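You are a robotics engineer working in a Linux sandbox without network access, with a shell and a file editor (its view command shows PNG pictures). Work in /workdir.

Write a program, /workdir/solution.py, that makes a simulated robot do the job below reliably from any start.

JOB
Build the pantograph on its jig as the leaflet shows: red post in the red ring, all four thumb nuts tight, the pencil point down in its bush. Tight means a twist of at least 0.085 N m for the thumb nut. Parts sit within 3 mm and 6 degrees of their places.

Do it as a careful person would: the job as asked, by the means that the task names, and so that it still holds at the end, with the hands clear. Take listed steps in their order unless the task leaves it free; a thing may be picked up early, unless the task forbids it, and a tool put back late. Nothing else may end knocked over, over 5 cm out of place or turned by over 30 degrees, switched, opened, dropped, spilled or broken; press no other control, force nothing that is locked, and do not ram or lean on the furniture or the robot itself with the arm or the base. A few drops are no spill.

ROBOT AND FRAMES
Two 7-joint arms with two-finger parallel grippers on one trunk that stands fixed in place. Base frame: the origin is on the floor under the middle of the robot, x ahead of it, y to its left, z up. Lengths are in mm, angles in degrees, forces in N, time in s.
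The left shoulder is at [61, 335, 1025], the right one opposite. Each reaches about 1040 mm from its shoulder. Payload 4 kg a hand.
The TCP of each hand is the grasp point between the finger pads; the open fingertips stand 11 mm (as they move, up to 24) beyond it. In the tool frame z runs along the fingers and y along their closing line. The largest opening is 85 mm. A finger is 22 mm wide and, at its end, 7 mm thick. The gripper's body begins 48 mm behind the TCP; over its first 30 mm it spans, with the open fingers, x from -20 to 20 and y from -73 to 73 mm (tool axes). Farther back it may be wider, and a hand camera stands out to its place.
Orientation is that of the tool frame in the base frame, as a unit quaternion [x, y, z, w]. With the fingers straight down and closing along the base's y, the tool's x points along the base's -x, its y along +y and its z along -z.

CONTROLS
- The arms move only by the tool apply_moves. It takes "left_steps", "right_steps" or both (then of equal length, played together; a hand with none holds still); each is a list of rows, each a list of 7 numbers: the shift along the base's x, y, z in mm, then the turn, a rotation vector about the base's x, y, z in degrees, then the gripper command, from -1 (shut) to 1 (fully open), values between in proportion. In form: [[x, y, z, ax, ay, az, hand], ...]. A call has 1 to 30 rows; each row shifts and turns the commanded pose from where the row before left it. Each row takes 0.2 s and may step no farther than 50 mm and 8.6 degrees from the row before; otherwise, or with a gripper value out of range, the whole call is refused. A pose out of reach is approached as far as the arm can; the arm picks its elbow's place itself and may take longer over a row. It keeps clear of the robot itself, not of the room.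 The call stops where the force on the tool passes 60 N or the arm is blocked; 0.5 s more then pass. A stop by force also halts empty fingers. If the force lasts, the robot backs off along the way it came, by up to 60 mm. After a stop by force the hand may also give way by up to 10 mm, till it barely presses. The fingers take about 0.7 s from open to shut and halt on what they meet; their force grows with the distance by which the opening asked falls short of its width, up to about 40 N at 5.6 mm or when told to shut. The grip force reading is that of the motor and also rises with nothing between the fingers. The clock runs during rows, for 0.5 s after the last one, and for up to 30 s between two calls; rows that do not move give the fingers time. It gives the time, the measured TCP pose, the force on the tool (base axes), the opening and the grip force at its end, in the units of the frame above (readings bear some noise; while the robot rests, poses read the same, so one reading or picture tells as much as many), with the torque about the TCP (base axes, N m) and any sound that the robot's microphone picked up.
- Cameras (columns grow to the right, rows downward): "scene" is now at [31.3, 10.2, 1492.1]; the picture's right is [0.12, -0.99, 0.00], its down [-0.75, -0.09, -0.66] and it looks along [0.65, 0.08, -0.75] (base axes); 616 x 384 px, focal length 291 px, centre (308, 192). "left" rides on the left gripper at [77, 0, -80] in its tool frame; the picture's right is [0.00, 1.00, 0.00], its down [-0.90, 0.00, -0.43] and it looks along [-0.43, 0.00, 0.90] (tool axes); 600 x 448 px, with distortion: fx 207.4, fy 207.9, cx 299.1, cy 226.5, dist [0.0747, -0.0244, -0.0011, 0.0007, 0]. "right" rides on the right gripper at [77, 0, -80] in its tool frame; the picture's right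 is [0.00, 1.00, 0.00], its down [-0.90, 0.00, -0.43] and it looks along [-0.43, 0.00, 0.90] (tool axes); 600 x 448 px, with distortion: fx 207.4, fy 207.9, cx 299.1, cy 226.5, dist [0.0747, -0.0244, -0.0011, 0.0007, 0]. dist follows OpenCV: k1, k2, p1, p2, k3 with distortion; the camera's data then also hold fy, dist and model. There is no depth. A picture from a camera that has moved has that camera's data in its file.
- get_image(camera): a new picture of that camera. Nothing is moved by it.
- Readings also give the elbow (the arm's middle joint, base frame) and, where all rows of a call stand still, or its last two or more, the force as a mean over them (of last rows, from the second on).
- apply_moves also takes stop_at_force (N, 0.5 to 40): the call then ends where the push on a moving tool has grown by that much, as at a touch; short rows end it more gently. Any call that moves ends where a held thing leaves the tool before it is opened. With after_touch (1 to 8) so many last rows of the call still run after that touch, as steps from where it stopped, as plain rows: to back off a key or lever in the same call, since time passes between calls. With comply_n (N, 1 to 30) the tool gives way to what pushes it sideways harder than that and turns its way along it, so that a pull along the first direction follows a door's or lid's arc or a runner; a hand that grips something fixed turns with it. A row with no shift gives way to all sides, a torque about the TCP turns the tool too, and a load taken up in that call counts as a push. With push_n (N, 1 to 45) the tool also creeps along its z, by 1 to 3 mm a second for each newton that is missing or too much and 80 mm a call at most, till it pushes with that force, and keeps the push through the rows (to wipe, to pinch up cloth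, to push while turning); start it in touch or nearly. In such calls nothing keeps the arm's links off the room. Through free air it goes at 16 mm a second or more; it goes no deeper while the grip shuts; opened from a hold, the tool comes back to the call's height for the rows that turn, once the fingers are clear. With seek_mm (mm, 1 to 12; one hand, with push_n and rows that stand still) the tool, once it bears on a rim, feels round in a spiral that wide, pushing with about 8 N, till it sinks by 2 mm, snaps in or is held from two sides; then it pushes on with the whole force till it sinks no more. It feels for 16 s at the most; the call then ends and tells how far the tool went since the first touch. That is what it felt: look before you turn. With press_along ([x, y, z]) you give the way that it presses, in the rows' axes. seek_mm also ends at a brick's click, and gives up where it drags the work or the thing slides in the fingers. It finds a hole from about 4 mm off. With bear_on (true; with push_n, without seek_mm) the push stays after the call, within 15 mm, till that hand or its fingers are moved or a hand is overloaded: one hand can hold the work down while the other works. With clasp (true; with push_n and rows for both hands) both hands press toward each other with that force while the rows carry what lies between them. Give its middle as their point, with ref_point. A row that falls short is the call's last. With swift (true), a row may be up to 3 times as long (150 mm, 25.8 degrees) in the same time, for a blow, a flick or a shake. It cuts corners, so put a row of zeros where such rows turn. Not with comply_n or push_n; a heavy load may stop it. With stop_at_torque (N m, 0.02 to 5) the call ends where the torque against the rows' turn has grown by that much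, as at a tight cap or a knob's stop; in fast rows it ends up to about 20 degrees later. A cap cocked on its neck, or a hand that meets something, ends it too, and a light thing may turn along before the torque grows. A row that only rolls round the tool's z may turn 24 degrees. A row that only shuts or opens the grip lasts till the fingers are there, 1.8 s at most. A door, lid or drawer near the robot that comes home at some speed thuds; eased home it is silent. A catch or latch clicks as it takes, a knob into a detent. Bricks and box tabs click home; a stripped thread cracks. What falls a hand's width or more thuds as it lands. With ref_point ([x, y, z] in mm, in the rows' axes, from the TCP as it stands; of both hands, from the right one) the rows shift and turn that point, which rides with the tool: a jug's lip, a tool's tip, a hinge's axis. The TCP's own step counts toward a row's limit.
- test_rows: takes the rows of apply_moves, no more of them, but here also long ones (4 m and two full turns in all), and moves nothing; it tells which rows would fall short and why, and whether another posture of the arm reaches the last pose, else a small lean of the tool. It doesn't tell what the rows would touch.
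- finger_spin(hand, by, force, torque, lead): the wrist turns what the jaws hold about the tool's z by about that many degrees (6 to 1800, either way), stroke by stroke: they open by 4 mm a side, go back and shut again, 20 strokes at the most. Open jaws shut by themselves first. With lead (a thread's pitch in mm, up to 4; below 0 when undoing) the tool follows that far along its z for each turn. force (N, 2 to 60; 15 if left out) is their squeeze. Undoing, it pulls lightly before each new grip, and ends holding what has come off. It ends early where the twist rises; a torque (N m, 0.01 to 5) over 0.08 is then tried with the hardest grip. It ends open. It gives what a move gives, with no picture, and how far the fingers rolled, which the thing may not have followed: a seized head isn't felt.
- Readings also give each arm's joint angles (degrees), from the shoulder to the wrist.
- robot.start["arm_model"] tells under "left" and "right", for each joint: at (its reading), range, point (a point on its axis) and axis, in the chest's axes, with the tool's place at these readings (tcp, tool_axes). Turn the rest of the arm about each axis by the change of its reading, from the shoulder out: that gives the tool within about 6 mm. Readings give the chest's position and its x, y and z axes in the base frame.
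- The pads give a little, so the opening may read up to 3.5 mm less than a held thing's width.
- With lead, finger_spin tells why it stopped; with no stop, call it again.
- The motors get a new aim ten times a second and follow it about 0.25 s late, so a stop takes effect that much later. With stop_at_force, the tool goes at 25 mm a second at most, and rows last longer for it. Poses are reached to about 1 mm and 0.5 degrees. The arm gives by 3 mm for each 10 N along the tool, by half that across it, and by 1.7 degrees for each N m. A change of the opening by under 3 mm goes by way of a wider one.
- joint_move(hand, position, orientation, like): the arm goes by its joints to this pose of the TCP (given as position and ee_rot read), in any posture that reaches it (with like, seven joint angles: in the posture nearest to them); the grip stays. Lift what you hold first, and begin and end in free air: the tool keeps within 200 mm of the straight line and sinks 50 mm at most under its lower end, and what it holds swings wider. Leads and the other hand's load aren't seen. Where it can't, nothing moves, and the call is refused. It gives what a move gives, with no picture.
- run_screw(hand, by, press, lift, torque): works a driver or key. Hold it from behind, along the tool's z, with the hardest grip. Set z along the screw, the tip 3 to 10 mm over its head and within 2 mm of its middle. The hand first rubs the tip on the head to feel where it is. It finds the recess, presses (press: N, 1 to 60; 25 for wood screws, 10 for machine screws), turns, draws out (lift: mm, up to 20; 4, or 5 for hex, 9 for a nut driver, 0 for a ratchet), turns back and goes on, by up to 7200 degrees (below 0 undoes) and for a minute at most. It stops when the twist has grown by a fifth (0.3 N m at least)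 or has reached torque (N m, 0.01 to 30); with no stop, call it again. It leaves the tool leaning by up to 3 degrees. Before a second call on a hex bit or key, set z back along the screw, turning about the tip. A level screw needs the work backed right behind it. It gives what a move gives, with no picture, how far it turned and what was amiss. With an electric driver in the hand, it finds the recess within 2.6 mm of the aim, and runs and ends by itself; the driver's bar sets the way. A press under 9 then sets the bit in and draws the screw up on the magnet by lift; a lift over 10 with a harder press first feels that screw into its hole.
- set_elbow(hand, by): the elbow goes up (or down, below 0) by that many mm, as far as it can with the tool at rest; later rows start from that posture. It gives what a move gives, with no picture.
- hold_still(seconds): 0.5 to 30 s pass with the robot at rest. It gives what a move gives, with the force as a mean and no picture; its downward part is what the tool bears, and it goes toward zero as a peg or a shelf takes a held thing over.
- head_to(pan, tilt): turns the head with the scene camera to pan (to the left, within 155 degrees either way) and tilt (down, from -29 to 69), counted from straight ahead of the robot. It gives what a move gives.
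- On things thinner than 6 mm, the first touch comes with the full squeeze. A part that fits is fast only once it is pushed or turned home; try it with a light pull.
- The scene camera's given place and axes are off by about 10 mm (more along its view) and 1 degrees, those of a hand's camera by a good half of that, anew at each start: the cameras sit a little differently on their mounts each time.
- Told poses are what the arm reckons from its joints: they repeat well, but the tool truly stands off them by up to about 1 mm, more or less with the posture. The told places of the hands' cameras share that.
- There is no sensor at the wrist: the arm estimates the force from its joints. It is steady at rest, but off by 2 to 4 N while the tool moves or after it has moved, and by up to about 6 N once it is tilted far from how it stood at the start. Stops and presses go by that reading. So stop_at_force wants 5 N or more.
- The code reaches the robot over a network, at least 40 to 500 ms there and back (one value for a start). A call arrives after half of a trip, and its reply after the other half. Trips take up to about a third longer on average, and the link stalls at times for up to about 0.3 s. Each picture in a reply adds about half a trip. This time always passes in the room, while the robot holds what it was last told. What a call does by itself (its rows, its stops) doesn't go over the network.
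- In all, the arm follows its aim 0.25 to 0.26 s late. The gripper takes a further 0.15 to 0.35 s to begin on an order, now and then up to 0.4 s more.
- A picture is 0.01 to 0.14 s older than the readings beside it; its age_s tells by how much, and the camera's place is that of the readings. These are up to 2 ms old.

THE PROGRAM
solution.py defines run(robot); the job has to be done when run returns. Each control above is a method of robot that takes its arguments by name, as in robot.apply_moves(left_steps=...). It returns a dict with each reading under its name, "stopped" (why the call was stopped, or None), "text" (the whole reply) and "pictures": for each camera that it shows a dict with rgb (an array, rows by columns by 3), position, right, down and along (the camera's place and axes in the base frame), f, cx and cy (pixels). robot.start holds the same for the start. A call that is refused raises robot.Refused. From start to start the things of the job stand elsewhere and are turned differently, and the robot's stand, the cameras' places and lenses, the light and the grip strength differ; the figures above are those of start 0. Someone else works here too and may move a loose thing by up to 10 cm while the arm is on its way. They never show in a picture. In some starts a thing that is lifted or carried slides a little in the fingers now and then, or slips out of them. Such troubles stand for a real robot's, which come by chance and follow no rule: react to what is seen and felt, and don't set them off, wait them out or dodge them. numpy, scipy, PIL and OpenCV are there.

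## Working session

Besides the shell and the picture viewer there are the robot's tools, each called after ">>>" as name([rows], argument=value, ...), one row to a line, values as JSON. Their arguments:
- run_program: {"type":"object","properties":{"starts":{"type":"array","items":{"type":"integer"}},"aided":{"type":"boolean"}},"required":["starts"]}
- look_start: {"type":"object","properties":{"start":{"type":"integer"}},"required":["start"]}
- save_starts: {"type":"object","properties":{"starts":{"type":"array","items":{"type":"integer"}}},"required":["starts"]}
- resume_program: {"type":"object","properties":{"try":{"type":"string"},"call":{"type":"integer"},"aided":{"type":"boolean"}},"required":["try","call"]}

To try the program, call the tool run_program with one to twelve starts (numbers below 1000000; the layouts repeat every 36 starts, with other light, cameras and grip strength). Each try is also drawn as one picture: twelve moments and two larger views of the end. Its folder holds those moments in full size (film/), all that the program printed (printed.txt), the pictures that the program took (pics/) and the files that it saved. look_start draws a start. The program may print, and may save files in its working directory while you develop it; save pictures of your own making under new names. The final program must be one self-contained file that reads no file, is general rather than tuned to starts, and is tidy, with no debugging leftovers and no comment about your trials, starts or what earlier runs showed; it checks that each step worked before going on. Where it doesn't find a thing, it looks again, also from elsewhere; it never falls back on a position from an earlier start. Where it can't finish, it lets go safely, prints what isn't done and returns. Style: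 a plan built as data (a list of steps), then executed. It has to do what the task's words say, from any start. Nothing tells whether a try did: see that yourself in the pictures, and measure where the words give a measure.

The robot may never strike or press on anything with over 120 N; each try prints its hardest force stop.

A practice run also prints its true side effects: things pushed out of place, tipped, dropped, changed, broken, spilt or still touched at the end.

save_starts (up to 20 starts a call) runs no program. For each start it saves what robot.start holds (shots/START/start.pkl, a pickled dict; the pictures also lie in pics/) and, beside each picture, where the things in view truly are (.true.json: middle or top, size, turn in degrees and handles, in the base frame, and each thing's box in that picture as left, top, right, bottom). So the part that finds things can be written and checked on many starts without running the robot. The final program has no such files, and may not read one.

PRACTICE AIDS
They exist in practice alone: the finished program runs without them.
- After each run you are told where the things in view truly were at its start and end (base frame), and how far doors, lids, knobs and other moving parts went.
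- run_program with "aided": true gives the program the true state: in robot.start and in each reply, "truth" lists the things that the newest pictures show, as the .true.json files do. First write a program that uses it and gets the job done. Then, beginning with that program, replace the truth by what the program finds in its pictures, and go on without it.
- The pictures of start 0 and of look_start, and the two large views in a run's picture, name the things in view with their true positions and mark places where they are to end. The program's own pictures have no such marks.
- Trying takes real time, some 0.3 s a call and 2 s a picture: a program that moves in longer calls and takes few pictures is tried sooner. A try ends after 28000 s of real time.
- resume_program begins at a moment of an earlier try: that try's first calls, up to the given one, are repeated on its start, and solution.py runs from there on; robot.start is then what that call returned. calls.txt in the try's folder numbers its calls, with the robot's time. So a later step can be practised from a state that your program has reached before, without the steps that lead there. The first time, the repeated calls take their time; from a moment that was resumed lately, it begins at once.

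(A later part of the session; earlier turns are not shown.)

```bash
cd /workdir && cat src/a_head.py src/b_arm.py src/i_bench.py
```

```text
"""Build the pantograph on its jig.

Both hand cameras are calibrated on the jig. Every part is then found in pictures, gripped in a way that
clears the bench and that the arm can also reach at the part's place, set in by feel, and checked.
Lengths are in mm and angles in degrees; poses are 4x4 matrices in the frame of the jig, whose
origin is the middle of the red ring, with x toward the far pocket and z up.
"""
from collections import Counter, namedtuple
from contextlib import suppress
from functools import cached_property, lru_cache, partial
import itertools
from itertools import product

import cv2
import numpy as np
from scipy import ndimage
from scipy.spatial.transform import Rotation
from scipy.stats import qmc

X, Y, Z = np.eye(3)
DOWN = np.diag([-1.0, 1.0, -1.0])


class Trouble(Exception):
    """An attempt went wrong; its task may look again and retry."""


class NoWay(Trouble):
    """The hand cannot get to a pose from where it is."""


class NoRoom(Trouble):
    """A part cannot be gripped where it lies."""


class Slipped(Trouble):
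    """What the fingers held did not go along with them."""


# ---------------------------------------------------------------- geometry

def unit(v):
    return v / (np.linalg.norm(v, axis=-1, keepdims=True) + 1e-12)


def turn(vector):
    """Rotation matrix of a rotation vector in degrees."""
    return Rotation.from_rotvec(np.asarray(vector, float), degrees=True).as_matrix()


def turn_of(matrix):
    return Rotation.from_matrix(matrix).as_rotvec(degrees=True)


def frame(position=(0, 0, 0), rotation=np.eye(3)):
    position, rotation = np.asarray(position, float), np.asarray(rotation)
    pose = np.zeros(np.broadcast_shapes(position.shape[:-1], rotation.shape[:-2]) + (4, 4))
    pose[..., :3, :3], pose[..., :3, 3], pose[..., 3, 3] = rotation, position, 1
    return pose


def inverse(pose):
    return np.linalg.inv(pose)


def carry(pose, points):
    """Points given in the frame of a pose (or of many poses), in the outer frame."""
    points = np.asarray(points, float)
    if points.ndim == 1:
        return pose[..., :3, :3] @ points + pose[..., :3, 3]
    return points @ np.swapaxes(pose[..., :3, :3], -1, -2) + pose[..., None, :3, 3]


def shifted(pose, by):
    return frame(by) @ pose


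def spun(pose, about, vector):
    """A pose turned about a fixed point."""
    return frame(about, turn(vector)) @ frame(-np.asarray(about)) @ pose


def wrap(angle, period=360):
    return (angle + period / 2) % period - period / 2


def heading(vector):
    return np.degrees(np.arctan2(vector[..., 1], vector[..., 0]))


def angle_between(a, b):
    return np.degrees(np.arccos(np.clip((unit(a) * unit(b)).sum(-1), -1, 1)))


def pointing(toward=0, lean=0, roll=0):
    """Fingers down, tipped by `lean` toward a heading; at a roll of 180 the camera is on the upper side."""
    return turn(Z * toward) @ turn(-Y * lean) @ DOWN @ turn(Z * roll)


def swing_twist(rotation):
    """Split a tool orientation into a tilt from straight down and a turn about the vertical."""
    swing = unit(np.cross(-Z, rotation[:, 2])) * angle_between(-Z, rotation[:, 2])
    return swing, heading((turn(-swing) @ rotation @ DOWN)[:, 0])


# ---------------------------------------------------------------- arms

UPPER_ARM, FOREARM, WRIST_TO_TCP = 420.8, 314.4, 309.5
WIDEST, EMPTY = 85.0, 3.0
TURN_STEP = 8.4


def tip_reach(gap):
    """How far the fingertips stand beyond the TCP at an opening."""
    return np.interp(gap, [0, 14, 21, 30, 40, 50, 68, 85], [23.9, 24.2, 24.1, 23.4, 22.3, 20.8, 16.9, 11.3])


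def between(start, goal, step, long_way=False):
    """Poses from one to another, in steps that a row can take."""
    (swing0, twist0), (swing1, twist1) = swing_twist(start[:3, :3]), swing_twist(goal[:3, :3])
    shift, swing, twist = goal[:3, 3] - start[:3, 3], swing1 - swing0, wrap(twist1 - twist0)
    twist -= np.copysign(360, twist) * long_way
    least = max(np.linalg.norm(shift) / step, (abs(twist) + np.linalg.norm(swing)) / TURN_STEP / 1.5, 1)
    for steps in itertools.count(int(np.ceil(least))):
        shares = np.arange(steps + 1)[:, None] / steps
        turns = turn(swing0 + shares * swing) @ turn(Z * (twist0 + shares * twist)) @ DOWN
        if np.linalg.norm(turn_of(turns[1:] @ turns[:-1].transpose(0, 2, 1)), axis=1).max() <= TURN_STEP:
            return frame(start[:3, 3] + shares * shift, turns)


def through(poses, step=45):
    """Small steps from the first pose through the others."""
    return [pose for last, goal in zip(poses, poses[1:]) for pose in between(last, goal, step)[1:]]


class Link:
    """The robot together with its newest readings."""

    def __init__(self, robot):
        self.robot, self.reading = robot, robot.start

    def call(self, control, **arguments):
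        try:
            reply = getattr(self.robot, control)(**arguments)
        except self.robot.Refused as refusal:
            raise Trouble(f"{control} was refused: {refusal}") from refusal
        if "left_position" in reply:
            self.reading = reply
        return reply


class Arm:
    """One arm: its commanded pose (aim), its opening (gap), its camera and what it can reach.

    Its poses are given in the frame `origin`, which becomes the jig's frame as this arm measures it.
    """

    def __init__(self, link, name):
        self.link, self.name = link, name
        self.side = 1 if name == "left" else -1
        start = link.robot.start
        self.shoulder = np.add(start["chest position"], [*start["arm_model"][name]["point"][0][:2], 0])
        self.origin, self.camera_error, self.white = np.eye(4), np.eye(4), np.ones(3)
        self.aim, self.gap = self.pose, WIDEST

    def move_origin(self, pose):
        self.origin = self.origin @ pose
        self.aim, self.shoulder = inverse(pose) @ self.aim, carry(inverse(pose), self.shoulder)

    def read(self, what):
        return np.array(self.link.reading[f"{self.name}_{what}"])

    @property
    def pose(self):
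        return inverse(self.origin) @ frame(self.read("position"), Rotation.from_quat(self.read("ee_rot")).as_matrix())

    @property
    def width(self):
        return float(self.read("gripper_width"))

    def posture(self, poses):
        """Shoulder-to-wrist distance, wrist bend, wrist roll and forearm roll, with the elbow up."""
        along = poses[..., :3, 2]
        to_wrist = poses[..., :3, 3] - WRIST_TO_TCP * along - self.shoulder
        stretch = np.linalg.norm(to_wrist, axis=-1)
        line = unit(to_wrist)
        up = unit(Z - line * line[..., 2:])
        ahead = (stretch ** 2 + UPPER_ARM ** 2 - FOREARM ** 2) / (2 * stretch)
        above = np.sqrt(np.maximum(UPPER_ARM ** 2 - ahead ** 2, 0))
        forearm = to_wrist - ahead[..., None] * line - above[..., None] * up
        hinge = np.cross(along, forearm)
        roll = np.arctan2((hinge * poses[..., :3, 0]).sum(-1), (hinge * poses[..., :3, 1]).sum(-1))
        return (stretch, angle_between(forearm, along), self.side * np.degrees(roll),
                angle_between(hinge, np.cross(line, up)))

    def strain(self, poses):
        """Zero for easy poses, one at the limit of reach or of a wrist joint."""
        stretch, bend, roll, forearm_roll = self.posture(poses)
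        return np.max([(stretch - 690) / 36, (430 - stretch) / 80, (bend - 95) / 15, (25 - bend) / 15,
                       (abs(roll) - 140) / 25, (forearm_roll - 60) / 35, 0 * roll], axis=0)

    def sweep(self, goals, step=45):
        """Small steps from the aim through some poses, turning each time the way that the wrist's range allows."""
        path, roll = [self.aim], self.read("joint angles")[6]
        for goal in goals:
            way = between(path[-1], goal, step)
            rolls = np.r_[roll, self.posture(way)[2]]
            if abs(np.unwrap(rolls, period=360)[-1]) > 180:
                way = between(path[-1], goal, step, long_way=True)
            path, roll = [*path, *way[1:]], rolls[-1]
        return path

    def raise_elbow(self):
        """The elbow sinks aside as the arm works; bring it back over the line from shoulder to wrist."""
        for _ in range(4):
            across = unit(np.cross(Z, carry(self.pose, -WRIST_TO_TCP * Z) - self.shoulder))
            if abs(across @ (carry(inverse(self.origin), self.read("elbow")) - self.shoulder)) < 60:
                break
            self.link.call("set_elbow", hand=self.name, by=100)

    def rows(self, path, gap=None):
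        """One row for each pose of a path; the aim follows the rows as they are rounded."""
        self.gap = self.gap if gap is None else gap
        rows, aim = [], self.origin @ self.aim
        for pose in path:
            pose = self.origin @ pose
            row = np.round([*(pose[:3, 3] - aim[:3, 3]), *turn_of(pose[:3, :3] @ aim[:3, :3].T)], 1)
            aim = frame(aim[:3, 3] + row[:3], turn(row[3:]) @ aim[:3, :3])
            rows.append([*row.tolist(), round(2 * self.gap / WIDEST - 1, 3)])
        self.aim = inverse(self.origin) @ aim
        return rows

    def play(self, rows, **options):
        """Play rows; tell whether they were stopped."""
        for first in range(0, len(rows), 30):
            reply = self.link.call("apply_moves", **{f"{self.name}_steps": rows[first:first + 30]}, **options)
            if "out of reach" in reply["text"]:
                self.aim = self.pose
                raise Trouble(f"the {self.name} hand came to the end of its reach")
            if reply["stopped"]:
                return True
        return False

    def glide(self, rows):
        """Play rows that should meet nothing."""
        if self.play(rows):
            self.aim, why = self.pose, self.link.reading["stopped"]
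            raise (Slipped if "left the tool" in why else Trouble)(why)

    def move(self, pose, gap=None, step=45, rest=0):
        self.glide(self.rows(through([self.aim, pose], step) + [pose] * rest, gap))

    def grip(self, gap):
        self.move(self.aim, gap=gap)
        return self.width

    def feel(self, shift, force=6, step=2):
        """Go along a line until something is touched; tell whether that happened."""
        start, way = self.aim, unit(np.asarray(shift, float))
        touched = self.play(self.rows(through([start, shifted(start, shift)], step)), stop_at_force=force)
        if touched:
            self.aim = shifted(start, way * (way @ (self.pose[:3, 3] - start[:3, 3])))
        return touched

    def seek(self, radius, force=9):
        """Press down and feel round for the hole; tell whether it seems to be found."""
        found = self.play(self.rows([self.aim] * 2), push_n=force, seek_mm=radius, press_along=[0, 0, -1])
        self.aim = self.pose
        return found

    def true_up(self):
        """Correct the aim, which drifts with every stop; the arm has to be at rest."""
        drift = inverse(self.aim) @ self.pose
        self.aim = self.aim @ frame(drift[:3, 3] / 2, turn(turn_of(drift[:3, :3]) / 2))

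    def look(self):
        return View(self, self.link.call("get_image", camera=self.name)["pictures"][self.name])


# ---------------------------------------------------------------- moving and looking at the bench

STATIONS = {"left": [(100, 40), (-20, 100), (90, 200), (90, 330)],
            "right": [(90, -60), (-20, -40), (10, -190), (30, -330), (160, -290), (150, -190)]}
HOVER, HIGHEST_LIFT = 45, 200
SEARCH_AREA = (-100, -520), (330, 580)
UNSEEN = [Thing(Shape(box((-67, 260), y, (TABLE, top), 1e3))) for y, top in (((-520, 580), 46), ((-520, -130), 75))]


def raised(pose, height):
    return shifted(pose, Z * max(height - pose[2, 3], 0))


def arch(heights):
    """The lowest line over some heights that never bends upward."""
    corners = [0]
    while corners[-1] < len(heights) - 1:
        rises = heights[corners[-1] + 1:] - heights[corners[-1]]
        corners.append(corners[-1] + 1 + np.argmax(rises / np.arange(1, len(rises) + 1)))
    return np.interp(np.arange(len(heights)), corners, heights[corners])


class Bench:
    """The arms, the things that lie loose (None while they have to be looked for) and the parts built in."""

    def __init__(self, robot):
        self.link = Link(robot)
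        self.arms = [Arm(self.link, name) for name in ("left", "right")]
        self.busy, self.loose, self.built, self.views, self.surveys = None, None, [], [], 0

    def things(self, without=None):
        return [thing for thing in (self.loose or []) + self.built if thing is not without]

    def terrain(self, without=None):
        return Terrain(self.things(without), unseen_room() if self.loose is None else bare_room())

    def use(self, arm):
        """Only one arm at a time works over the table."""
        if self.busy not in (arm, None):
            self.travel(self.busy, parked(self.busy), WIDEST)
        self.busy = arm

    def route(self, arm, goal, points, terrain):
        """Poses that arch over whatever stands in the way, no higher than needed; by way of the jig if need be."""
        start = arm.aim
        hub, limit = [20, 30 * arm.side, max(start[2, 3], goal[2, 3])], max(1.2, arm.strain(start) + 0.05)
        for margin, turns in product((8, 2), ([], [start[:3, :3], goal[:3, :3]], [pointing(0, 0, 180)])):
            path = np.array(arm.sweep([*(frame(hub, each) for each in turns), goal], 30))
            lifts = np.maximum(terrain.shortfall(path, points, margin), 0)
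            lifts[0] = lifts[0] if lifts[0] < HIGHEST_LIFT else HOVER  # what leans on a wall may slide up it
            path[:, 2, 3] = arch(path[:, 2, 3] + ndimage.maximum_filter1d(lifts, 3))
            if lifts.max() < HIGHEST_LIFT and arm.strain(path).max() < limit:
                return list(path)
        raise NoWay(f"the {arm.name} hand has no clear way")

    def travel(self, arm, goal, gap=None, move=None):
        """Up, across and down to a pose; `move` tells what the hand carries."""
        self.use(arm)
        arm.raise_elbow()
        gap = arm.gap if gap is None else gap
        points = np.vstack(hand_points(round(move.width if move else gap)))
        if move:
            points = np.vstack([points, carry(inverse(move.hold), move.thing.shape.cloud)])
        stops = self.route(arm, goal, points, self.terrain(move and move.thing))
        up = through([arm.aim, stops[0], stops[0]], 15) if stops[0][2, 3] > arm.aim[2, 3] + 1 else []
        down = through([stops[-1], stops[-1], goal], 15) if stops[-1][2, 3] > goal[2, 3] + 1 else []
        arm.glide(arm.rows(up) + arm.rows(through(stops) + down + [goal] * 2, gap))
        arm.true_up()

    def look_at(self, arm, target, distance, lean=15, roll=180, slant=0):
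        poses = viewpoints(arm, np.asarray(target, float), distance, lean, roll, slant)
        for pose in poses[self.terrain().shortfall(poses, np.vstack(hand_points(round(WIDEST))), 15) < -8][:20]:
            with suppress(NoWay):
                self.travel(arm, pose, WIDEST)
                return arm.look()
        raise NoWay(f"the {arm.name} camera finds no place to look from")

    def locate_jig(self, again=False):
        """Find the jig with the left camera, and then with both cameras more exactly."""
        left, right = self.arms
        if not again:
            self.busy = left
            right.glide(right.rows(right.sweep([parked(right)])))
        self.use(left)
        left.move_origin(inverse(left.origin))
        left.move_origin(find_jig(left))
        self.calibrate(left)
        right.move_origin(inverse(right.origin) @ left.origin)
        self.calibrate(right)

    def calibrate(self, arm):
        """Find the camera's error and the jig's frame from several views, and the jig's height by a touch."""
        views = [self.look_at(arm, JIG_MARKS.middle, distance, lean, roll)
                 for lean, roll, distance in CALIBRATION_VIEWS]
        adjust(arm, views, 8, (16, 12, 9, 6, 4, 3, 2, 2))
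        self.travel(arm, frame([15, 45 * arm.side, tip_reach(0) + 8], pointing(0, 0, 180)), 0)
        touched, height = arm.feel(-Z * 18, step=1.5), arm.pose[2, 3] - tip_reach(0)
        arm.move(shifted(arm.aim, Z * 20), step=10)
        if not touched or height > 6:
            raise Trouble("the jig's top was not felt where it was seen")
        arm.move_origin(frame(Z * height))
        if adjust(arm, views, 0.05, (4, 3, 2, 1.5, 1.5)) < 0.55:
            raise Trouble(f"the {arm.name} camera's pictures of the jig do not agree")
        balance(arm, views)
        self.views += views

    def know_table(self):
        if self.loose is None:
            self.survey()

    def survey(self, known=()):
        """Look over the whole table, each time from other places, and find all that is not built in or known."""
        aside = turn(Z * 140 * self.surveys) @ X * 25 * (self.surveys > 0)
        views, self.views, self.loose, self.surveys = self.views, [], None, self.surveys + 1
        for arm in sorted(self.arms, key=lambda arm: arm is not self.busy):
            views += [self.look_at(arm, level([spot], TABLE)[0] + aside, 250, 15, 180 + aside[1])
                      for spot in STATIONS[arm.name]]
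        votes, self.loose = Votes(views, *SEARCH_AREA), list(known)
        for search in SEARCHES:
            wanted = search.most - sum(TWINS.get(part.shape, part.shape) is search.shape for part in self.things())
            found = find(search, votes, self.obstacles()) if wanted else []
            self.loose += self.sift(found, wanted, search, views) if search.shape.radius < 50 else found[:wanted]
        for thing in self.loose[len(known):]:
            self.ground(thing, views)

    def sift(self, candidates, wanted, search, views):
        """Keep the likeliest small things; a doubtful or tilted one counts only as close pictures show it anew."""
        kept = []
        for number, thing in enumerate(candidates[:wanted + 3]):
            if len(kept) < wanted:
                known, plain = self.obstacles() + kept, angle_between(thing.pose[:3, 2], Z) < 1
                sure = thing.score > (0.75 if not lies_square(thing.pose) else 0.45 if plain else 0.55)
                if sure and not any(overlap(thing, other) for other in kept):
                    kept.append(thing)
                else:
                    kept += self.look_closer(thing, search, views, known, kept + candidates[number:])
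        return kept

    def look_closer(self, thing, search, views, known, unlisted):
        """What close pictures show where a thing seemed to be; on its way the hand also avoids some unlisted things."""
        arm, close = self.arms[int(thing.middle[1] < 60)], []
        listed, self.loose = self.loose, self.loose + unlisted
        for lean, roll in ((20, 110), (35, 180), (20, 250)):
            with suppress(NoWay):
                close.append(self.look_at(arm, thing.middle, 160, lean, roll))
        self.loose = listed
        close += nearest_views(views, thing.middle, 4 - len(close))
        votes, poses = Votes(close, thing.middle[:2] - 45, thing.middle[:2] + 45), [thing.pose]
        for ways in (search.stances, LEANING):
            poses += [other.pose for other in find(search._replace(most=1, stances=ways), votes, known)
                      if np.linalg.norm(other.middle - thing.middle) < 25]
        best = identify(settle(thing.shape, poses, close, near(thing, known)), close)
        return [best] if best.score > 0.4 and not any(overlap(best, other) for other in known) else []

    def ground(self, thing, views):
        """A thing rests on what is under it, which tells its height, and thereby also which way up a nut is."""
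        cloud = thing.cloud
        drop = self.terrain(thing).headroom(cloud[cloud[:, 2] < cloud[:, 2].min() + 1], 0)[0]
        if lies_square(thing.pose) and abs(drop) < 9:
            pose = shifted(thing.pose, -Z * drop)
            thing.pose = best_of(fit(thing.shape, way, nearest_views(views, thing.middle, 5), GROUNDED, (3, 2, 1.5),
                                     self.screens(thing))
                                 for way in [pose] + [pose @ OVERTURNED] * (thing.shape is NUT)).pose

    def obstacles(self):
        return [JIG, *JIG_FITTINGS, *self.things()]

    def screens(self, thing):
        return near(thing, self.obstacles())


@lru_cache(maxsize=None)
def unseen_room():
    return Terrain(UNSEEN, bare_room())
```

```bash
cd /workdir && cat src/c_shape.py src/e_room.py src/h_calib.py; cat dev/y13.py; cat dev/harness.py
```

```text
# ---------------------------------------------------------------- shapes

class Solid:
    """A convex body between a lower and an upper outline: its face planes and points along its edges."""

    def __init__(self, low, high, spacing=3):
        next_low, next_high = np.roll(low, -1, axis=0), np.roll(high, -1, axis=0)
        sides = unit(np.cross(next_low + next_high - low - high, high - low))
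        up = np.tile(Z, (len(low), 1))
        self.normals = np.vstack([sides, -Z, Z])
        self.offsets = np.r_[(sides * low).sum(1), -low[0, 2], high[0, 2]]
        starts = np.vstack([low, high, low])
        spans = np.vstack([next_low, next_high, high]) - starts
        counts = np.ceil(np.linalg.norm(spans, axis=1) / spacing).astype(int)
        edge = np.repeat(np.arange(len(starts)), counts)
        shares = np.concatenate([(np.arange(count) + 0.5) / count for count in counts])
        self.corners = np.vstack([low, high])
        self.points, self.tangents = starts[edge] + shares[:, None] * spans[edge], unit(spans)[edge]
        self.faces = np.stack([np.vstack([sides] * 3), np.vstack([-up, up, np.roll(sides, 1, axis=0)])], 1)[edge]

    def entry(self, eye, rays):
        """After how many times its length each ray from an eye enters the body; infinite where it misses."""
        speed = rays @ self.normals.T
        reach = (self.offsets - self.normals @ eye) / np.where(speed == 0, 1e-9, speed)
        first = np.where(speed < 0, reach, 0).max(-1)
        return np.where(first < np.where(speed >= 0, reach, np.inf).min(-1), first, np.inf)


def level(outline, z):
    return np.c_[outline, np.full(len(outline), float(z))]


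def rectangle(x, y):
    return np.array([[x[0], y[0]], [x[1], y[0]], [x[1], y[1]], [x[0], y[1]]], float)


def circle(count):
    angles = np.arange(count) * 2 * np.pi / count
    return np.c_[np.cos(angles), np.sin(angles)]


def box(x, y, z, spacing=3):
    return Solid(level(rectangle(x, y), z[0]), level(rectangle(x, y), z[1]), spacing)


def cone(radii, z, at=(0, 0), sides=16, spacing=3):
    return Solid(*(level(circle(sides) * radius + at, height) for radius, height in zip(radii, z)), spacing)


def slab(length):
    """A bar with rounded corners."""
    arcs = circle(16)[np.arange(4)[:, None] * 4 + np.arange(5) - 16] * 7
    middles = np.array([[1, 1], [-1, 1], [-1, -1], [1, -1]]) * [length / 2 - 7, 3]
    outline = (arcs + middles[:, None]).reshape(-1, 2)
    return Solid(level(outline, 0), level(outline, BAR_THICKNESS), 5)


class Shape:
    """A body made of solids; `tone` names the picture channel in which it is bright."""

    def __init__(self, *solids, tone=None):
        self.solids, self.tone = solids, tone
        self.points, self.tangents, self.faces, self.corners = (
            np.concatenate([getattr(solid, name) for solid in solids])
            for name in ("points", "tangents", "faces", "corners"))
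        self.cloud = np.vstack([self.points, self.corners])
        self.middle = (self.corners.min(0) + self.corners.max(0)) / 2
        self.top = np.r_[self.middle[:2], self.corners[:, 2].max()]
        self.radius = np.linalg.norm(self.corners - self.middle, axis=1).max()

    def distance(self, points):
        """About how far each point is outside the body."""
        return np.min([(points @ solid.normals.T - solid.offsets).max(-1) for solid in self.solids], axis=0)

    def entry(self, eye, points):
        return np.min([solid.entry(eye, points - eye) for solid in self.solids], axis=0)

    @cached_property
    def probes(self):
        """Points scattered inside the body, and points scattered closely round it."""
        points = qmc.Halton(3, scramble=False).random(6000) * (np.ptp(self.corners, axis=0) + 16)
        points += self.corners.min(0) - 8
        distance = self.distance(points)
        return points[distance < -1.2][:60], points[(distance > 3.5) & (distance < 8)][:300]

    @cached_property
    def heart(self):
        """The middle of the body's bulk."""
        return np.median(self.probes[0], axis=0)

    def contours(self, eye):
        """The outline seen from an eye: tone, points, tangents and outward directions."""
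        facing = np.einsum("nfk,nk->nf", self.faces, eye - self.points) > 0
        rim = facing[:, 0] != facing[:, 1]
        points, tangents = self.points[rim], self.tangents[rim]
        outward = unit(np.cross(tangents, points - eye))
        outward *= np.sign((outward * self.faces[rim].sum(1)).sum(1))[:, None]
        free = np.isinf(self.entry(eye, points + outward))
        return [(self.tone, points[free], tangents[free], outward[free])]


class Bar(Shape):
    """A bar shows by the rim of its lit face; its sides are in shade."""

    def __init__(self, length, *bush):
        super().__init__(slab(length), *bush, tone="wood")
        self.length = length

    def contours(self, eye):
        board = self.solids[0]
        rim = board.faces[:, 1, 2] * eye[2] > 0
        for bush in self.solids[1:]:
            rim &= np.isinf(bush.entry(eye, board.points - eye))
        return [(self.tone, board.points[rim], board.tangents[rim], board.faces[rim, 0])]


class Thing:
    """A shape at a pose, and how well pictures agreed with that."""

    def __init__(self, shape, pose=np.eye(4), score=1.0):
        self.shape, self.pose, self.score = shape, pose, score

    @property
    def heart(self):
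        return carry(self.pose, self.shape.heart)

    @property
    def middle(self):
        return carry(self.pose, self.shape.middle)

    @property
    def cloud(self):
        return carry(self.pose, self.shape.cloud)

    def distance(self, points):
        return self.shape.distance(carry(inverse(self.pose), points))

    def heights(self, places):
        """How high its top is over level places."""
        eye, back = self.middle + 1e6 * Z, inverse(self.pose)
        return eye[2] * (1 - self.shape.entry(carry(back, eye), carry(back, level(places, 0))))

    def hides(self, eye, points):
        """Which points it screens from an eye."""
        rays = unit(points - eye)
        hidden = np.linalg.norm(np.cross(rays, self.middle - eye), axis=1) < self.shape.radius
        if hidden.any():
            back = inverse(self.pose)
            hidden[hidden] = self.shape.entry(carry(back, eye), carry(back, (points - 3 * rays)[hidden])) < 1
        return hidden


class JigMarks:
    """What shows on the jig's top: its rim, the pockets and the red ring."""

    middle = np.array([85.0, 0, 0])

    def __init__(self):
        ring = level(circle(20), 0)
        self.lines = [("light", *self.square_rims([box(*JIG_TOP, (-1, 0), 18)])),
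                      ("dark", *self.square_rims([box((x - POCKET, x + POCKET), (y - POCKET, y + POCKET), (-1, 0), 5)
                                                  for x, y in JOINTS.values()])),
                      ("red", np.vstack([ring * 14.45, ring * 11.45]), np.vstack([np.cross(Z, ring)] * 2),
                       np.vstack([ring, -ring]))]

    @staticmethod
    def square_rims(solids):
        shape = Shape(*solids)
        top = shape.points[:, 2] == 0
        return shape.points[top], shape.tangents[top], shape.faces[top, 0]

    def contours(self, eye):
        return self.lines


@lru_cache(maxsize=None)
def hand_shape(gap):
    """The gripper at an opening, in the tool frame: fingers first, then body, camera and wrist."""
    def both(inner, outer):
        return (inner, outer), (-outer, -inner)

    tip, half = tip_reach(gap), gap / 2
    pads = [box((-11, 11), y, (tip - 38, tip)) for y in both(half, half + 7.5)]
    backs = [box((-8, 8), y, (tip - 38, tip - 4), 4) for y in both(half + 7, half + 13)]
    knuckles = [Solid(level(rectangle((-20, 20), root), -70), level(rectangle((-16, 16), end), tip - 38), 10)
                for root, end in zip(both(10, 66 + gap / 10), both(half + 2, half + 31))]
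    return Shape(*pads, *backs, *knuckles,
                 box((-20, 20), (-30, 30), (-70, -47), 15), box((-20, 20), (-72, 72), (-98, -70), 15),
                 cone((46, 38), (-330, -88), sides=10, spacing=40), box((-58, -36), (-20, 20), (-126, -80), 15),
                 Solid(level(rectangle((65, 104), (-24, 24)), -120), level(rectangle((70, 96), (-24, 24)), -78), 15),
                 box((0, 94), (-46, 46), (-190, -135), 25))


# ---------------------------------------------------------------- the kit and its bench

TABLE = -18.0
JIG_TOP = (-24, 193.6), (-130, 130)
JOINTS = {"ring": (0, 0), "left": (84.8, 53), "right": (84.8, -53), "far": (169.6, 0)}
PIVOT, BUSH = (0, 106), (0, -106)
POCKET = 7.42
BAR_THICKNESS = 6.0

JIG_MARKS = JigMarks()
POST_BODY = box((-7, 7), (-7, 7), (5, 23)), cone((3.5, 3.5), (23, 35)), cone((2.75, 2.75), (35, 45.5))
BLACK_POST = Shape(*POST_BODY, cone((3, 5), (0, 5)), tone="post")
RED_POST = Shape(*POST_BODY, cone((0.5, 4), (0, 5)), tone="post")
SHORT_BAR, LONG_BAR = Bar(120), Bar(220)
BUSH_BAR = Bar(220, cone((7, 7), (6, 20), at=(100, 0)))
NUT = Shape(cone((10.5, 10.5), (4, 12), sides=24), cone((6.5, 6.5), (0, 4)), tone="yellow")
PENCIL = Shape(cone((3.9, 3.9), (14, 85), sides=12), cone((0.5, 3.9), (0, 14), sides=12), tone="yellow")
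BOARD = Shape(box((-120, 120), (-45, 45), (0, 20), 8), tone="brown")
REST = Shape(*(box((x - 5, x + 5), (-88, 88), (0, 14), 6) for x in (-40, 40)),
             *(box((-35, 35), (y - 5, y + 5), (0, 8), 6) for y in (-83, 83)), tone="brown")

JIG = Thing(Shape(box(*JIG_TOP, (TABLE, 0), 6)))
JIG_FITTINGS = [Thing(Shape(cone((11, 11), (0, 3)), cone((8, 8), (3, 10)), cone((3.5, 3.5), (10, 23.5))),
                      frame([*PIVOT, 0])),
                Thing(Shape(cone((7, 7), (0, 16))), frame([29, -87, 0]))]
TABLE_TOP = np.array([[-67, -365], [79, -509], [621, 33], [79, 574], [-67, 432]])
DESK = Thing(Shape(Solid(level(TABLE_TOP, TABLE - 30), level(TABLE_TOP, TABLE), 1e3)))
LEAFLET = Thing(Shape(Solid(level(rectangle((220, 420), (-177, 247)), TABLE),
                            level(rectangle((400, 420), (-177, 247)), 250), 10)))
WALLS = [Thing(Shape(box((0, 900), (-2e3, 2e3), (-700, 2e3), 1e4)), frame([621, 33, 0], turn(Z * yaw)))
         for yaw in (45, -45)]


# ---------------------------------------------------------------- room for the hand

@lru_cache(maxsize=None)
def hand_points(gap):
    """Points on the fingers, and points on the rest of the hand."""
    solids = hand_shape(gap).solids
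    fingers, body = Shape(*solids[:4]), Shape(*solids[4:])
    grid = np.mgrid[-60:105:13, -78:79:13, -150:0:13].reshape(3, -1).T
    distance = body.distance(grid)
    return fingers.cloud[fingers.cloud[:, 2] > -3], np.vstack([body.cloud, grid[(distance > -6) & (distance < 0)]])


class Terrain:
    """The heights of the room and of some things in it, as seen from above."""

    LOW, SIZE, UNIT = np.array([-200, -650]), np.array([650, 1350]), 0.1

    def __init__(self, things, ground=None):
        self.heights = np.full(self.SIZE, -7000, np.int16) if ground is None else ground.heights.copy()
        self.widened = {0: self.heights}
        for thing in things:
            cells = self.cells(thing.cloud)
            (x0, y0), (x1, y1) = cells.min(0), cells.max(0) + 1
            for x in range(x0, x1, 32):
                strip = self.heights[x:min(x + 32, x1), y0:y1]
                places = np.indices(strip.shape).reshape(2, -1).T + [x, y0] + self.LOW
                strip[:] = np.maximum(strip, (thing.heights(places) / self.UNIT).round().reshape(strip.shape))

    def cells(self, points):
        return (points[..., :2] - self.LOW + 0.5).astype(np.int32).clip(0, self.SIZE - 1)

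    def headroom(self, points, *margins):
        """How far the lowest of the points is above the terrain, with all in it widened by each margin."""
        cells = self.cells(points) @ np.array([self.SIZE[1], 1], np.int32)
        for margin in set(margins) - set(self.widened):
            disc = np.hypot(*np.indices((2 * margin + 1,) * 2) - margin) < margin + 0.5
            self.widened[margin] = cv2.dilate(self.heights, disc.astype(np.uint8))
        return [(points[..., 2] - self.widened[margin].take(cells) * self.UNIT).min(-1) for margin in margins]

    def crowding(self, poses, gap):
        """A cost for each pose of the hand: zero with room all round, infinite where it would touch."""
        fingers, body = hand_points(gap)
        cost = np.full(len(poses), np.inf)
        for chunk in np.array_split(np.arange(len(poses)), len(poses) // 500 + 1):
            tight, snug, easy = self.headroom(carry(poses[chunk], fingers), 1, 3, 5)
            cost_so_far = (snug < 0.6) + 0.4 * (easy < 0.6) + ramp(tight, 2, 0.6) / 2
            chunk, cost_so_far = chunk[tight > 0.6], cost_so_far[tight > 0.6]
            tight, snug, easy = self.headroom(carry(poses[chunk], body), 4, 8, 15)
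            cost[chunk] = np.where(tight > 2, cost_so_far + 3 * (snug < 3) + (easy < 8), np.inf)
        return cost

    def shortfall(self, poses, points, margin):
        """How much higher each pose would have to be for points that ride with the hand to pass with a margin."""
        return 8 - self.headroom(carry(poses, points), margin)[0]


@lru_cache(maxsize=None)
def bare_room():
    return Terrain([DESK, JIG, LEAFLET, *JIG_FITTINGS, *WALLS])


# ---------------------------------------------------------------- finding the jig

CAMERA_PLACE, SIGHT_LINE = np.array([77, 0, -80]), turn(-Y * 15) @ Z
JIG_HEIGHT = 753.0
JIG_LOOKOUTS = [(640, 50), (560, 200), (560, -120), (720, 50)]
CALIBRATION_VIEWS = [(15, 180, 280), (15, 100, 200), (30, 60, 230), (40, 180, 200), (15, 260, 200), (8, 300, 240)]


def viewpoints(arm, target, distance, lean=15, roll=180, slant=0):
    """Poses from which the camera sees a point clear of the fingers, those nearest to the wish first.

    `slant` is how far to the side of the picture's middle the point is to be.
    """
    changes = np.array(list(product((0, -30, 30), range(-40, 41, 5), (0, -35, 35, -70, 70), (0, 25, 50))))
    toward, lean, roll, distance = (changes + [heading(target - arm.shoulder), lean, roll, distance]).T[..., None]
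    rotations, sight = pointing(toward, lean, roll), CAMERA_PLACE + distance * (turn(X * slant) @ SIGHT_LINE)
    poses = frame(target - np.einsum("nij,nj->ni", rotations, sight), rotations)
    strain = arm.strain(poses)
    order = np.argsort(strain + abs(changes) @ [1 / 50, 1 / 80, 1 / 80, 1 / 100])
    return poses[order[strain[order] < 0.9]]


def parked(arm):
    return inverse(arm.origin) @ frame([400, 400 * arm.side, 1000], pointing(0, 0, 180 + 60 * arm.side))


def find_jig(arm):
    """Look down from one place after another till a red patch proves to be the jig's ring."""
    for x, y in JIG_LOOKOUTS:
        lookout = viewpoints(arm, np.array([x, y, JIG_HEIGHT]), 340)[0]
        arm.glide(arm.rows(arm.sweep([lookout, lookout])))
        best = jig_in(arm.look(), x, y)
        if best and best.score > 0.55:
            return best.pose
    raise Trouble("the jig is not to be seen")


def jig_in(view, x, y):
    colours, valid, places = view.from_above((x - 250, y - 350), (x + 200, y + 350), JIG_HEIGHT, 1.5)
    redness = np.log((colours[..., 0] + 15) / (colours[..., 1] + 15))
    redness = ndimage.gaussian_filter(redness, 0.7) - ndimage.median_filter(redness, 21)
    fits = [fit(JIG_MARKS, frame(middle, turn(Z * yaw)), [view], (10, 10, 10, 1, 1, 6), (10, 7, 5, 3, 2, 2))
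            for middle, _, _ in blobs(ndimage.binary_fill_holes(valid & (redness > 0.12)), places, (250, 1500))
            for yaw in range(-16, 17, 8)]
    best = max(fits, key=lambda found: found.score * (found.count > 80), default=None)
    return best and best._replace(pose=upright(best.pose))


def upright(pose):
    return frame(pose[:3, 3], turn(Z * heading(pose[:3, 0])))


def balance(arm, views):
    """Take the jig's top for white."""
    flats = [view.from_above(*np.transpose(JIG_TOP), 0, 4) for view in views]
    colours = np.concatenate([colours[valid] for colours, valid, _ in flats])
    colours = colours[(colours.min(1) > 40) & (colours.max(1) < 240)]
    if len(colours) > 100:
        arm.white = arm.white * np.median(colours / colours.mean(1, keepdims=True), axis=0)


def adjust(arm, views, height_slack, reaches):
    """Correct the jig's frame and the camera's place on its mount, so that all views agree on the jig."""
    found = fit(JIG_MARKS, np.eye(4), views, (10, 10, height_slack, 1e-3, 1e-3, 3), reaches,
                camera_slack=(6, 6, 12, 1, 1, 1))
    arm.move_origin(upright(found.pose))
    arm.camera_error = arm.camera_error @ found.camera_error
    return found.score


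"""plans for things in surveys: y13.py run:shape:lo:hi ..."""
exec(open('dev/t17.py').read().split("if __name__")[0])
for a in sys.argv[1:]:
    d,S,lo,hi,*flip=a.split(':'); r=load(f'runs/{d}/rec.pkl'); A=arms_of(r['start']); S=globals()[S]
    for h,(o,c,w) in r['extra'].items(): A[h].move_origin(o)
    arms=list(A.values())
    for n,k,sv in r['notes']:
        if k!='survey' or not int(lo)<=n<=int(hi): continue
        th=[Thing(globals()[s],p) for s,p,_ in sv['things']]; built=[Thing(globals()[s],p) for s,p in sv['built']]
        t=min((t for t in th if t.shape is S),key=lambda t:t.middle[2],default=None)
        if t is None: continue
        if flip: t.pose=t.pose@OVERTURNED
        part=Thing(S,frame([169.6,0,29]) if S is NUT else frame([*BUSH,0]) if S is PENCIL else frame([0,0,-14])); out=f'{d} {n} {t.middle.round(0)} t{angle_between(t.pose[:3,2],Z):.0f}'; t0=time.time()
        T=Terrain([u for u in th+built if u is not t],bare_room())
        for k in range(4):
            m=best_move(arms,{t:T},part); out+=' '+desc(m)
            if m.final or m.cost>=FUTILE: break
            t.pose=m.end
        print(out,'%.0fs'%(time.time()-t0),flush=True)

# ======== dev harness
import pickle, time, traceback, sys
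np.set_printoptions(precision=2,suppress=True,linewidth=200)
T0=time.time()
_LOG=open('log.txt','w')
def log(*a):
    _LOG.write(' '.join(map(str,a))+'\n'); _LOG.flush()
class Spy:
    def __init__(s,r):
        s._r=r; s.start=r.start; s.Refused=r.Refused; s.n=0; s.extra=None; s.rec=[]; s.notes=[]; s.truth=r.start.get('truth'); s.last=r.start
    def __getattr__(s,k):
        f=getattr(s._r,k)
        def g(**kw):
            s.n+=1
            try: L=f(**kw)
            except s.Refused as e:
                log(f'  #{s.n} {k} REFUSED',e); raise
            if L.get('truth'): s.truth=L['truth']
            s.rec.append((k,kw,{a:({c:{x:y for x,y in p.items() if x!='rgb'} for c,p in b.items()} if a=='pictures' else b) for a,b in L.items()}))
            if 'left_position' in L:
                s.last=L
                h=kw.get('hand') or ('left' if 'left_steps' in kw else 'right' if 'right_steps' in kw else getattr(s,'h','left')); s.h=h
                R=Rotation.from_quat(L[h+'_ee_rot']).as_matrix(); sw,tw=swing_twist(R)
                extra=[l[:150].replace('the commanded pose','').replace('the force on the tool changed by as much as was asked','FORCE').replace('now lies on the row\'s line, as far along as the tool got','') for l in L['text'].split('\n') if not l.startswith(('time_s','left_','right_','chest','head','left j','right j'))]
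                log(f'  #{s.n} {k[:5]} {h[0]} t{L["time_s"]} T{time.time()-T0:.0f}',L[h+'_position'],'sw %.1f %.1f tw %.1f'%(sw[0],sw[1],tw),'F',L[h+'_contact_force'],'Tz %.2f'%np.dot(L[h+'_torque'],R[:,2]),'w',L[h+'_gripper_width'],L[h+'_gripper_force'],'j7',L[h+'_joint angles'][6],*extra)
            elif k=='get_image':
                c=kw['camera']; p=L['pictures'][c]
                cv2.imwrite(f'p{s.n:04d}_{c}.png',p['rgb'][...,::-1]); log(f'  #{s.n} pic {c}')
            else: log(f'  #{s.n} {k}',L['text'][:200])
            return L
        return g
    def dump(s): pickle.dump(dict(start=s.start,rec=s.rec,extra=s.extra,notes=s.notes),open('rec.pkl','wb'))
def show_truth(spy,cam,word,near=None):
    for t in spy.get_image(camera=cam)['truth']:
        if word in t['name'] and (near is None or np.hypot(*(np.array(t['centre'][:2])-near[:2]))<25): log('   T',t['name'],t['centre'],t['yaw'],t['tilt'],t['foot_top_z'])
NAMES={v:k for k,v in list(globals().items()) if isinstance(v,Shape)}
def vec(p): return np.r_[p[:3,3],turn_of(p[:3,:3])]
def note(kind,**k): SPY.notes.append((SPY.n,kind,k))
def th_desc(t): return f'{NAMES.get(t.shape)} {t.score:.2f} {t.middle.round(1)} tilt {angle_between(t.pose[:3,2],Z):.0f}'
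def wrap_method(cls,name,before=None,after=None):
    f=getattr(cls,name)
    def g(self,*a,**k):
        if before: before(self,*a,**k)
        r=f(self,*a,**k)
        if after: after(r,self,*a,**k)
        return r
    setattr(cls,name,g)
def mv(kind):
    def f(self,m):
        log(kind.upper(),th_desc(m.thing),m.arm.name,f'cost {m.cost:.1f} w{m.width} final {m.final} tool',(m.thing.pose@m.hold)[:3,3],'->',(m.end@m.hold)[:3,3],'lean %.0f>%.0f'%tuple(angle_between((p@m.hold)[:3,2],-Z) for p in (m.thing.pose,m.end)))
        note(kind,shape=NAMES[m.thing.shape],pose=m.thing.pose,hold=m.hold,end=m.end,arm=m.arm.name,final=m.final,width=m.width,things=[(NAMES[t.shape],t.pose) for t in self.things(m.thing)])
    return f
wrap_method(Builder,'pick',mv('pick')); wrap_method(Builder,'put',mv('put'))
def _cal(r,self,arm):
    log('CAL',arm.name,arm.origin[:3,3],heading(arm.origin[:3,0]),vec(arm.camera_error),arm.white)
    SPY.extra={a.name:(a.origin,a.camera_error,a.white) for a in self.arms}
wrap_method(Builder,'calibrate',None,_cal)
def _sv(r,self,*a):
    for t in self.loose: log('  SEEN',th_desc(t))
    note('survey',things=[(NAMES[t.shape],t.pose,t.score) for t in self.loose],built=[(NAMES[t.shape],t.pose) for t in self.built])
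wrap_method(Builder,'survey',lambda s,*a:(log('SURVEY',*[th_desc(t) for x in a for t in x]),note('survey0')),_sv)
wrap_method(Builder,'look_closer',lambda s,t,*a:log('CLOSER',th_desc(t)))
wrap_method(Builder,'inspect',None,lambda r,s,p:(log('OFFSET',NAMES[p.shape],bool(sits(r,p)),'fit',round(LASTFIT[0],2),r and vec(inverse(p.pose)@r.pose)),note('offset',shape=NAMES[p.shape],pose=p.pose,r=0 if sits(r,p) else 9,built=[(NAMES[t.shape],t.pose) for t in s.built])))
def nut_yaw(arm,nut):
    c=carry(arm.origin,nut.middle); T=[t for t in SPY.get_image(camera=arm.name).get('truth',[]) if 'nut' in t['name'] and np.linalg.norm(t['centre']-c)<9]
    return (T[0]['yaw'],T[0]['centre'][2]) if T else None
def _tw(r,b,arm,nut,angle): log('TWIST',angle,round(r,2),nut_yaw(arm,nut) if globals().get('AUDIT') else '')
wrap_method(Builder,'twist',lambda b,a,n,g:g==32 and globals().get('AUDIT') and log('BEFORE',nut_yaw(a,n)),_tw)
def _ti(r,b,arm,nut,arc):
    if r and angle_between(arm.aim[:3,2],-Z)<1 and abs(nut.pose[0,3])<1:
        for lim in globals().get('AUDIT',()):
            if lim: b.link.call('finger_spin',hand=arm.name,by=40,lead=1,torque=lim); log('AUDIT',lim,nut_yaw(arm,nut)); arm.aim=arm.pose
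wrap_method(Builder,'tighten',None,_ti)
_held=Builder.check_held
def check_held(m):
    if sys._getframe(1).f_code.co_name=='put': m.arm.look()
    _held(m)
Builder.check_held=staticmethod(check_held)
wrap_method(Builder,'screw',lambda s,n:log('SCREW',n.pose[:3,3]))
wrap_method(Arm,'feel',None,lambda r,s,*a,**k:log('   felt',r,s.aim[:3,3]))
wrap_method(Arm,'seek',None,lambda r,s,*a,**k:log('   SEEK',s.aim[:3,3]))
LASTFIT=[0]
_fit=fit
def fit(model,pose,views,*a,**k):
    r=_fit(model,pose,views,*a,**k)
    if k.get('camera_slack')==0.45: LASTFIT.append(r.score); LASTFIT[0]=max(LASTFIT[1:][-3:])
    if len(views)==1 and model in NAMES and sys._getframe(1).f_code.co_name in('confirm','put','check_grip'): log('   FIT',sys._getframe(1).f_code.co_name,round(r.score,2),r.count,carry(r.pose,model.middle)-carry(pose,model.middle),turn_of(r.pose[:3,:3]@pose[:3,:3].T))
    return r
FAULT=[None]; RNG=[None]
_put=Builder.put
def put(b,m):
    f,FAULT[0]=FAULT[0],None; rng=RNG[0]
    if f=='drop':
        def glide(rows):
            del m.arm.glide; k=int(rng.integers(2,len(rows)-1)); log('FAULT drop at row',k,'of',len(rows))
            m.arm.play(rows[:k]); m.arm.play([[0]*6+[min(1,(m.width+8)/42.5-1)]]); m.arm.look(); m.arm.glide(rows[k:])
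        m.arm.glide=glide
    elif f=='off' and m.final:
        d=turn(Z*rng.uniform(0,360))@X; P=m.end; log('FAULT slide',d)
        m=m._replace(end=shifted(spun(P,carry(P,m.thing.shape.middle),np.cross(Z,d)*rng.uniform(3,9)*('BAR' not in NAMES[m.thing.shape])),d*rng.uniform(2,5)))
    elif f=='off': FAULT[0]=f
    _put(b,m)
Builder.put=put
_carry_out=carry_out
def carry_out(b,step):
    r=_carry_out(b,step); SPY.dump(); return r
ALL=[t for st in PLAN for t in st]
def spied(task):
    def skill(b,*part,again=False):
        k=[t.words for t in ALL].index(task.words); log('TASK',k,task.words,'AGAIN'*again)
        note('state',step=k,again=again,arms={a.name:dict(origin=a.origin,camera_error=a.camera_error,white=a.white,aim=a.aim,gap=a.gap,shoulder=a.shoulder) for a in b.arms},busy=b.busy and b.busy.name,
             loose=b.loose and [(NAMES[t.shape],t.pose,t.score) for t in b.loose],built=[(NAMES[t.shape],t.pose) for t in b.built],surveys=b.surveys)
        if k in PROBE and not again: log('EMPTY'); b.inspect(*part)
        if k and not again and RNG[0].random()<globals().get('FAULTS',0): FAULT[0]=RNG[0].choice(['drop','off'])
        task.skill(b,*part,again=again)
    return Task(task.words,skill,*task.arguments)
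PLAN=[[spied(t) for t in st if ALL.index(t) not in globals().get('SKIP',())] for st in PLAN]
PROBE=globals().get('PROBE',())
_print=print
def print(*a): _print(f'[{SPY.n}]',a[0][-70:]); log('PRINT',*a)
_run=run
def run(robot):
    global SPY
    SPY=Spy(robot); RNG[0]=np.random.default_rng(int(robot.start['pictures']['scene']['rgb'].sum()))
    try: _run(SPY)
    except Exception:
        log(traceback.format_exc()); _print('CRASH',traceback.format_exc()[-600:])
    finally: SPY.dump()
```

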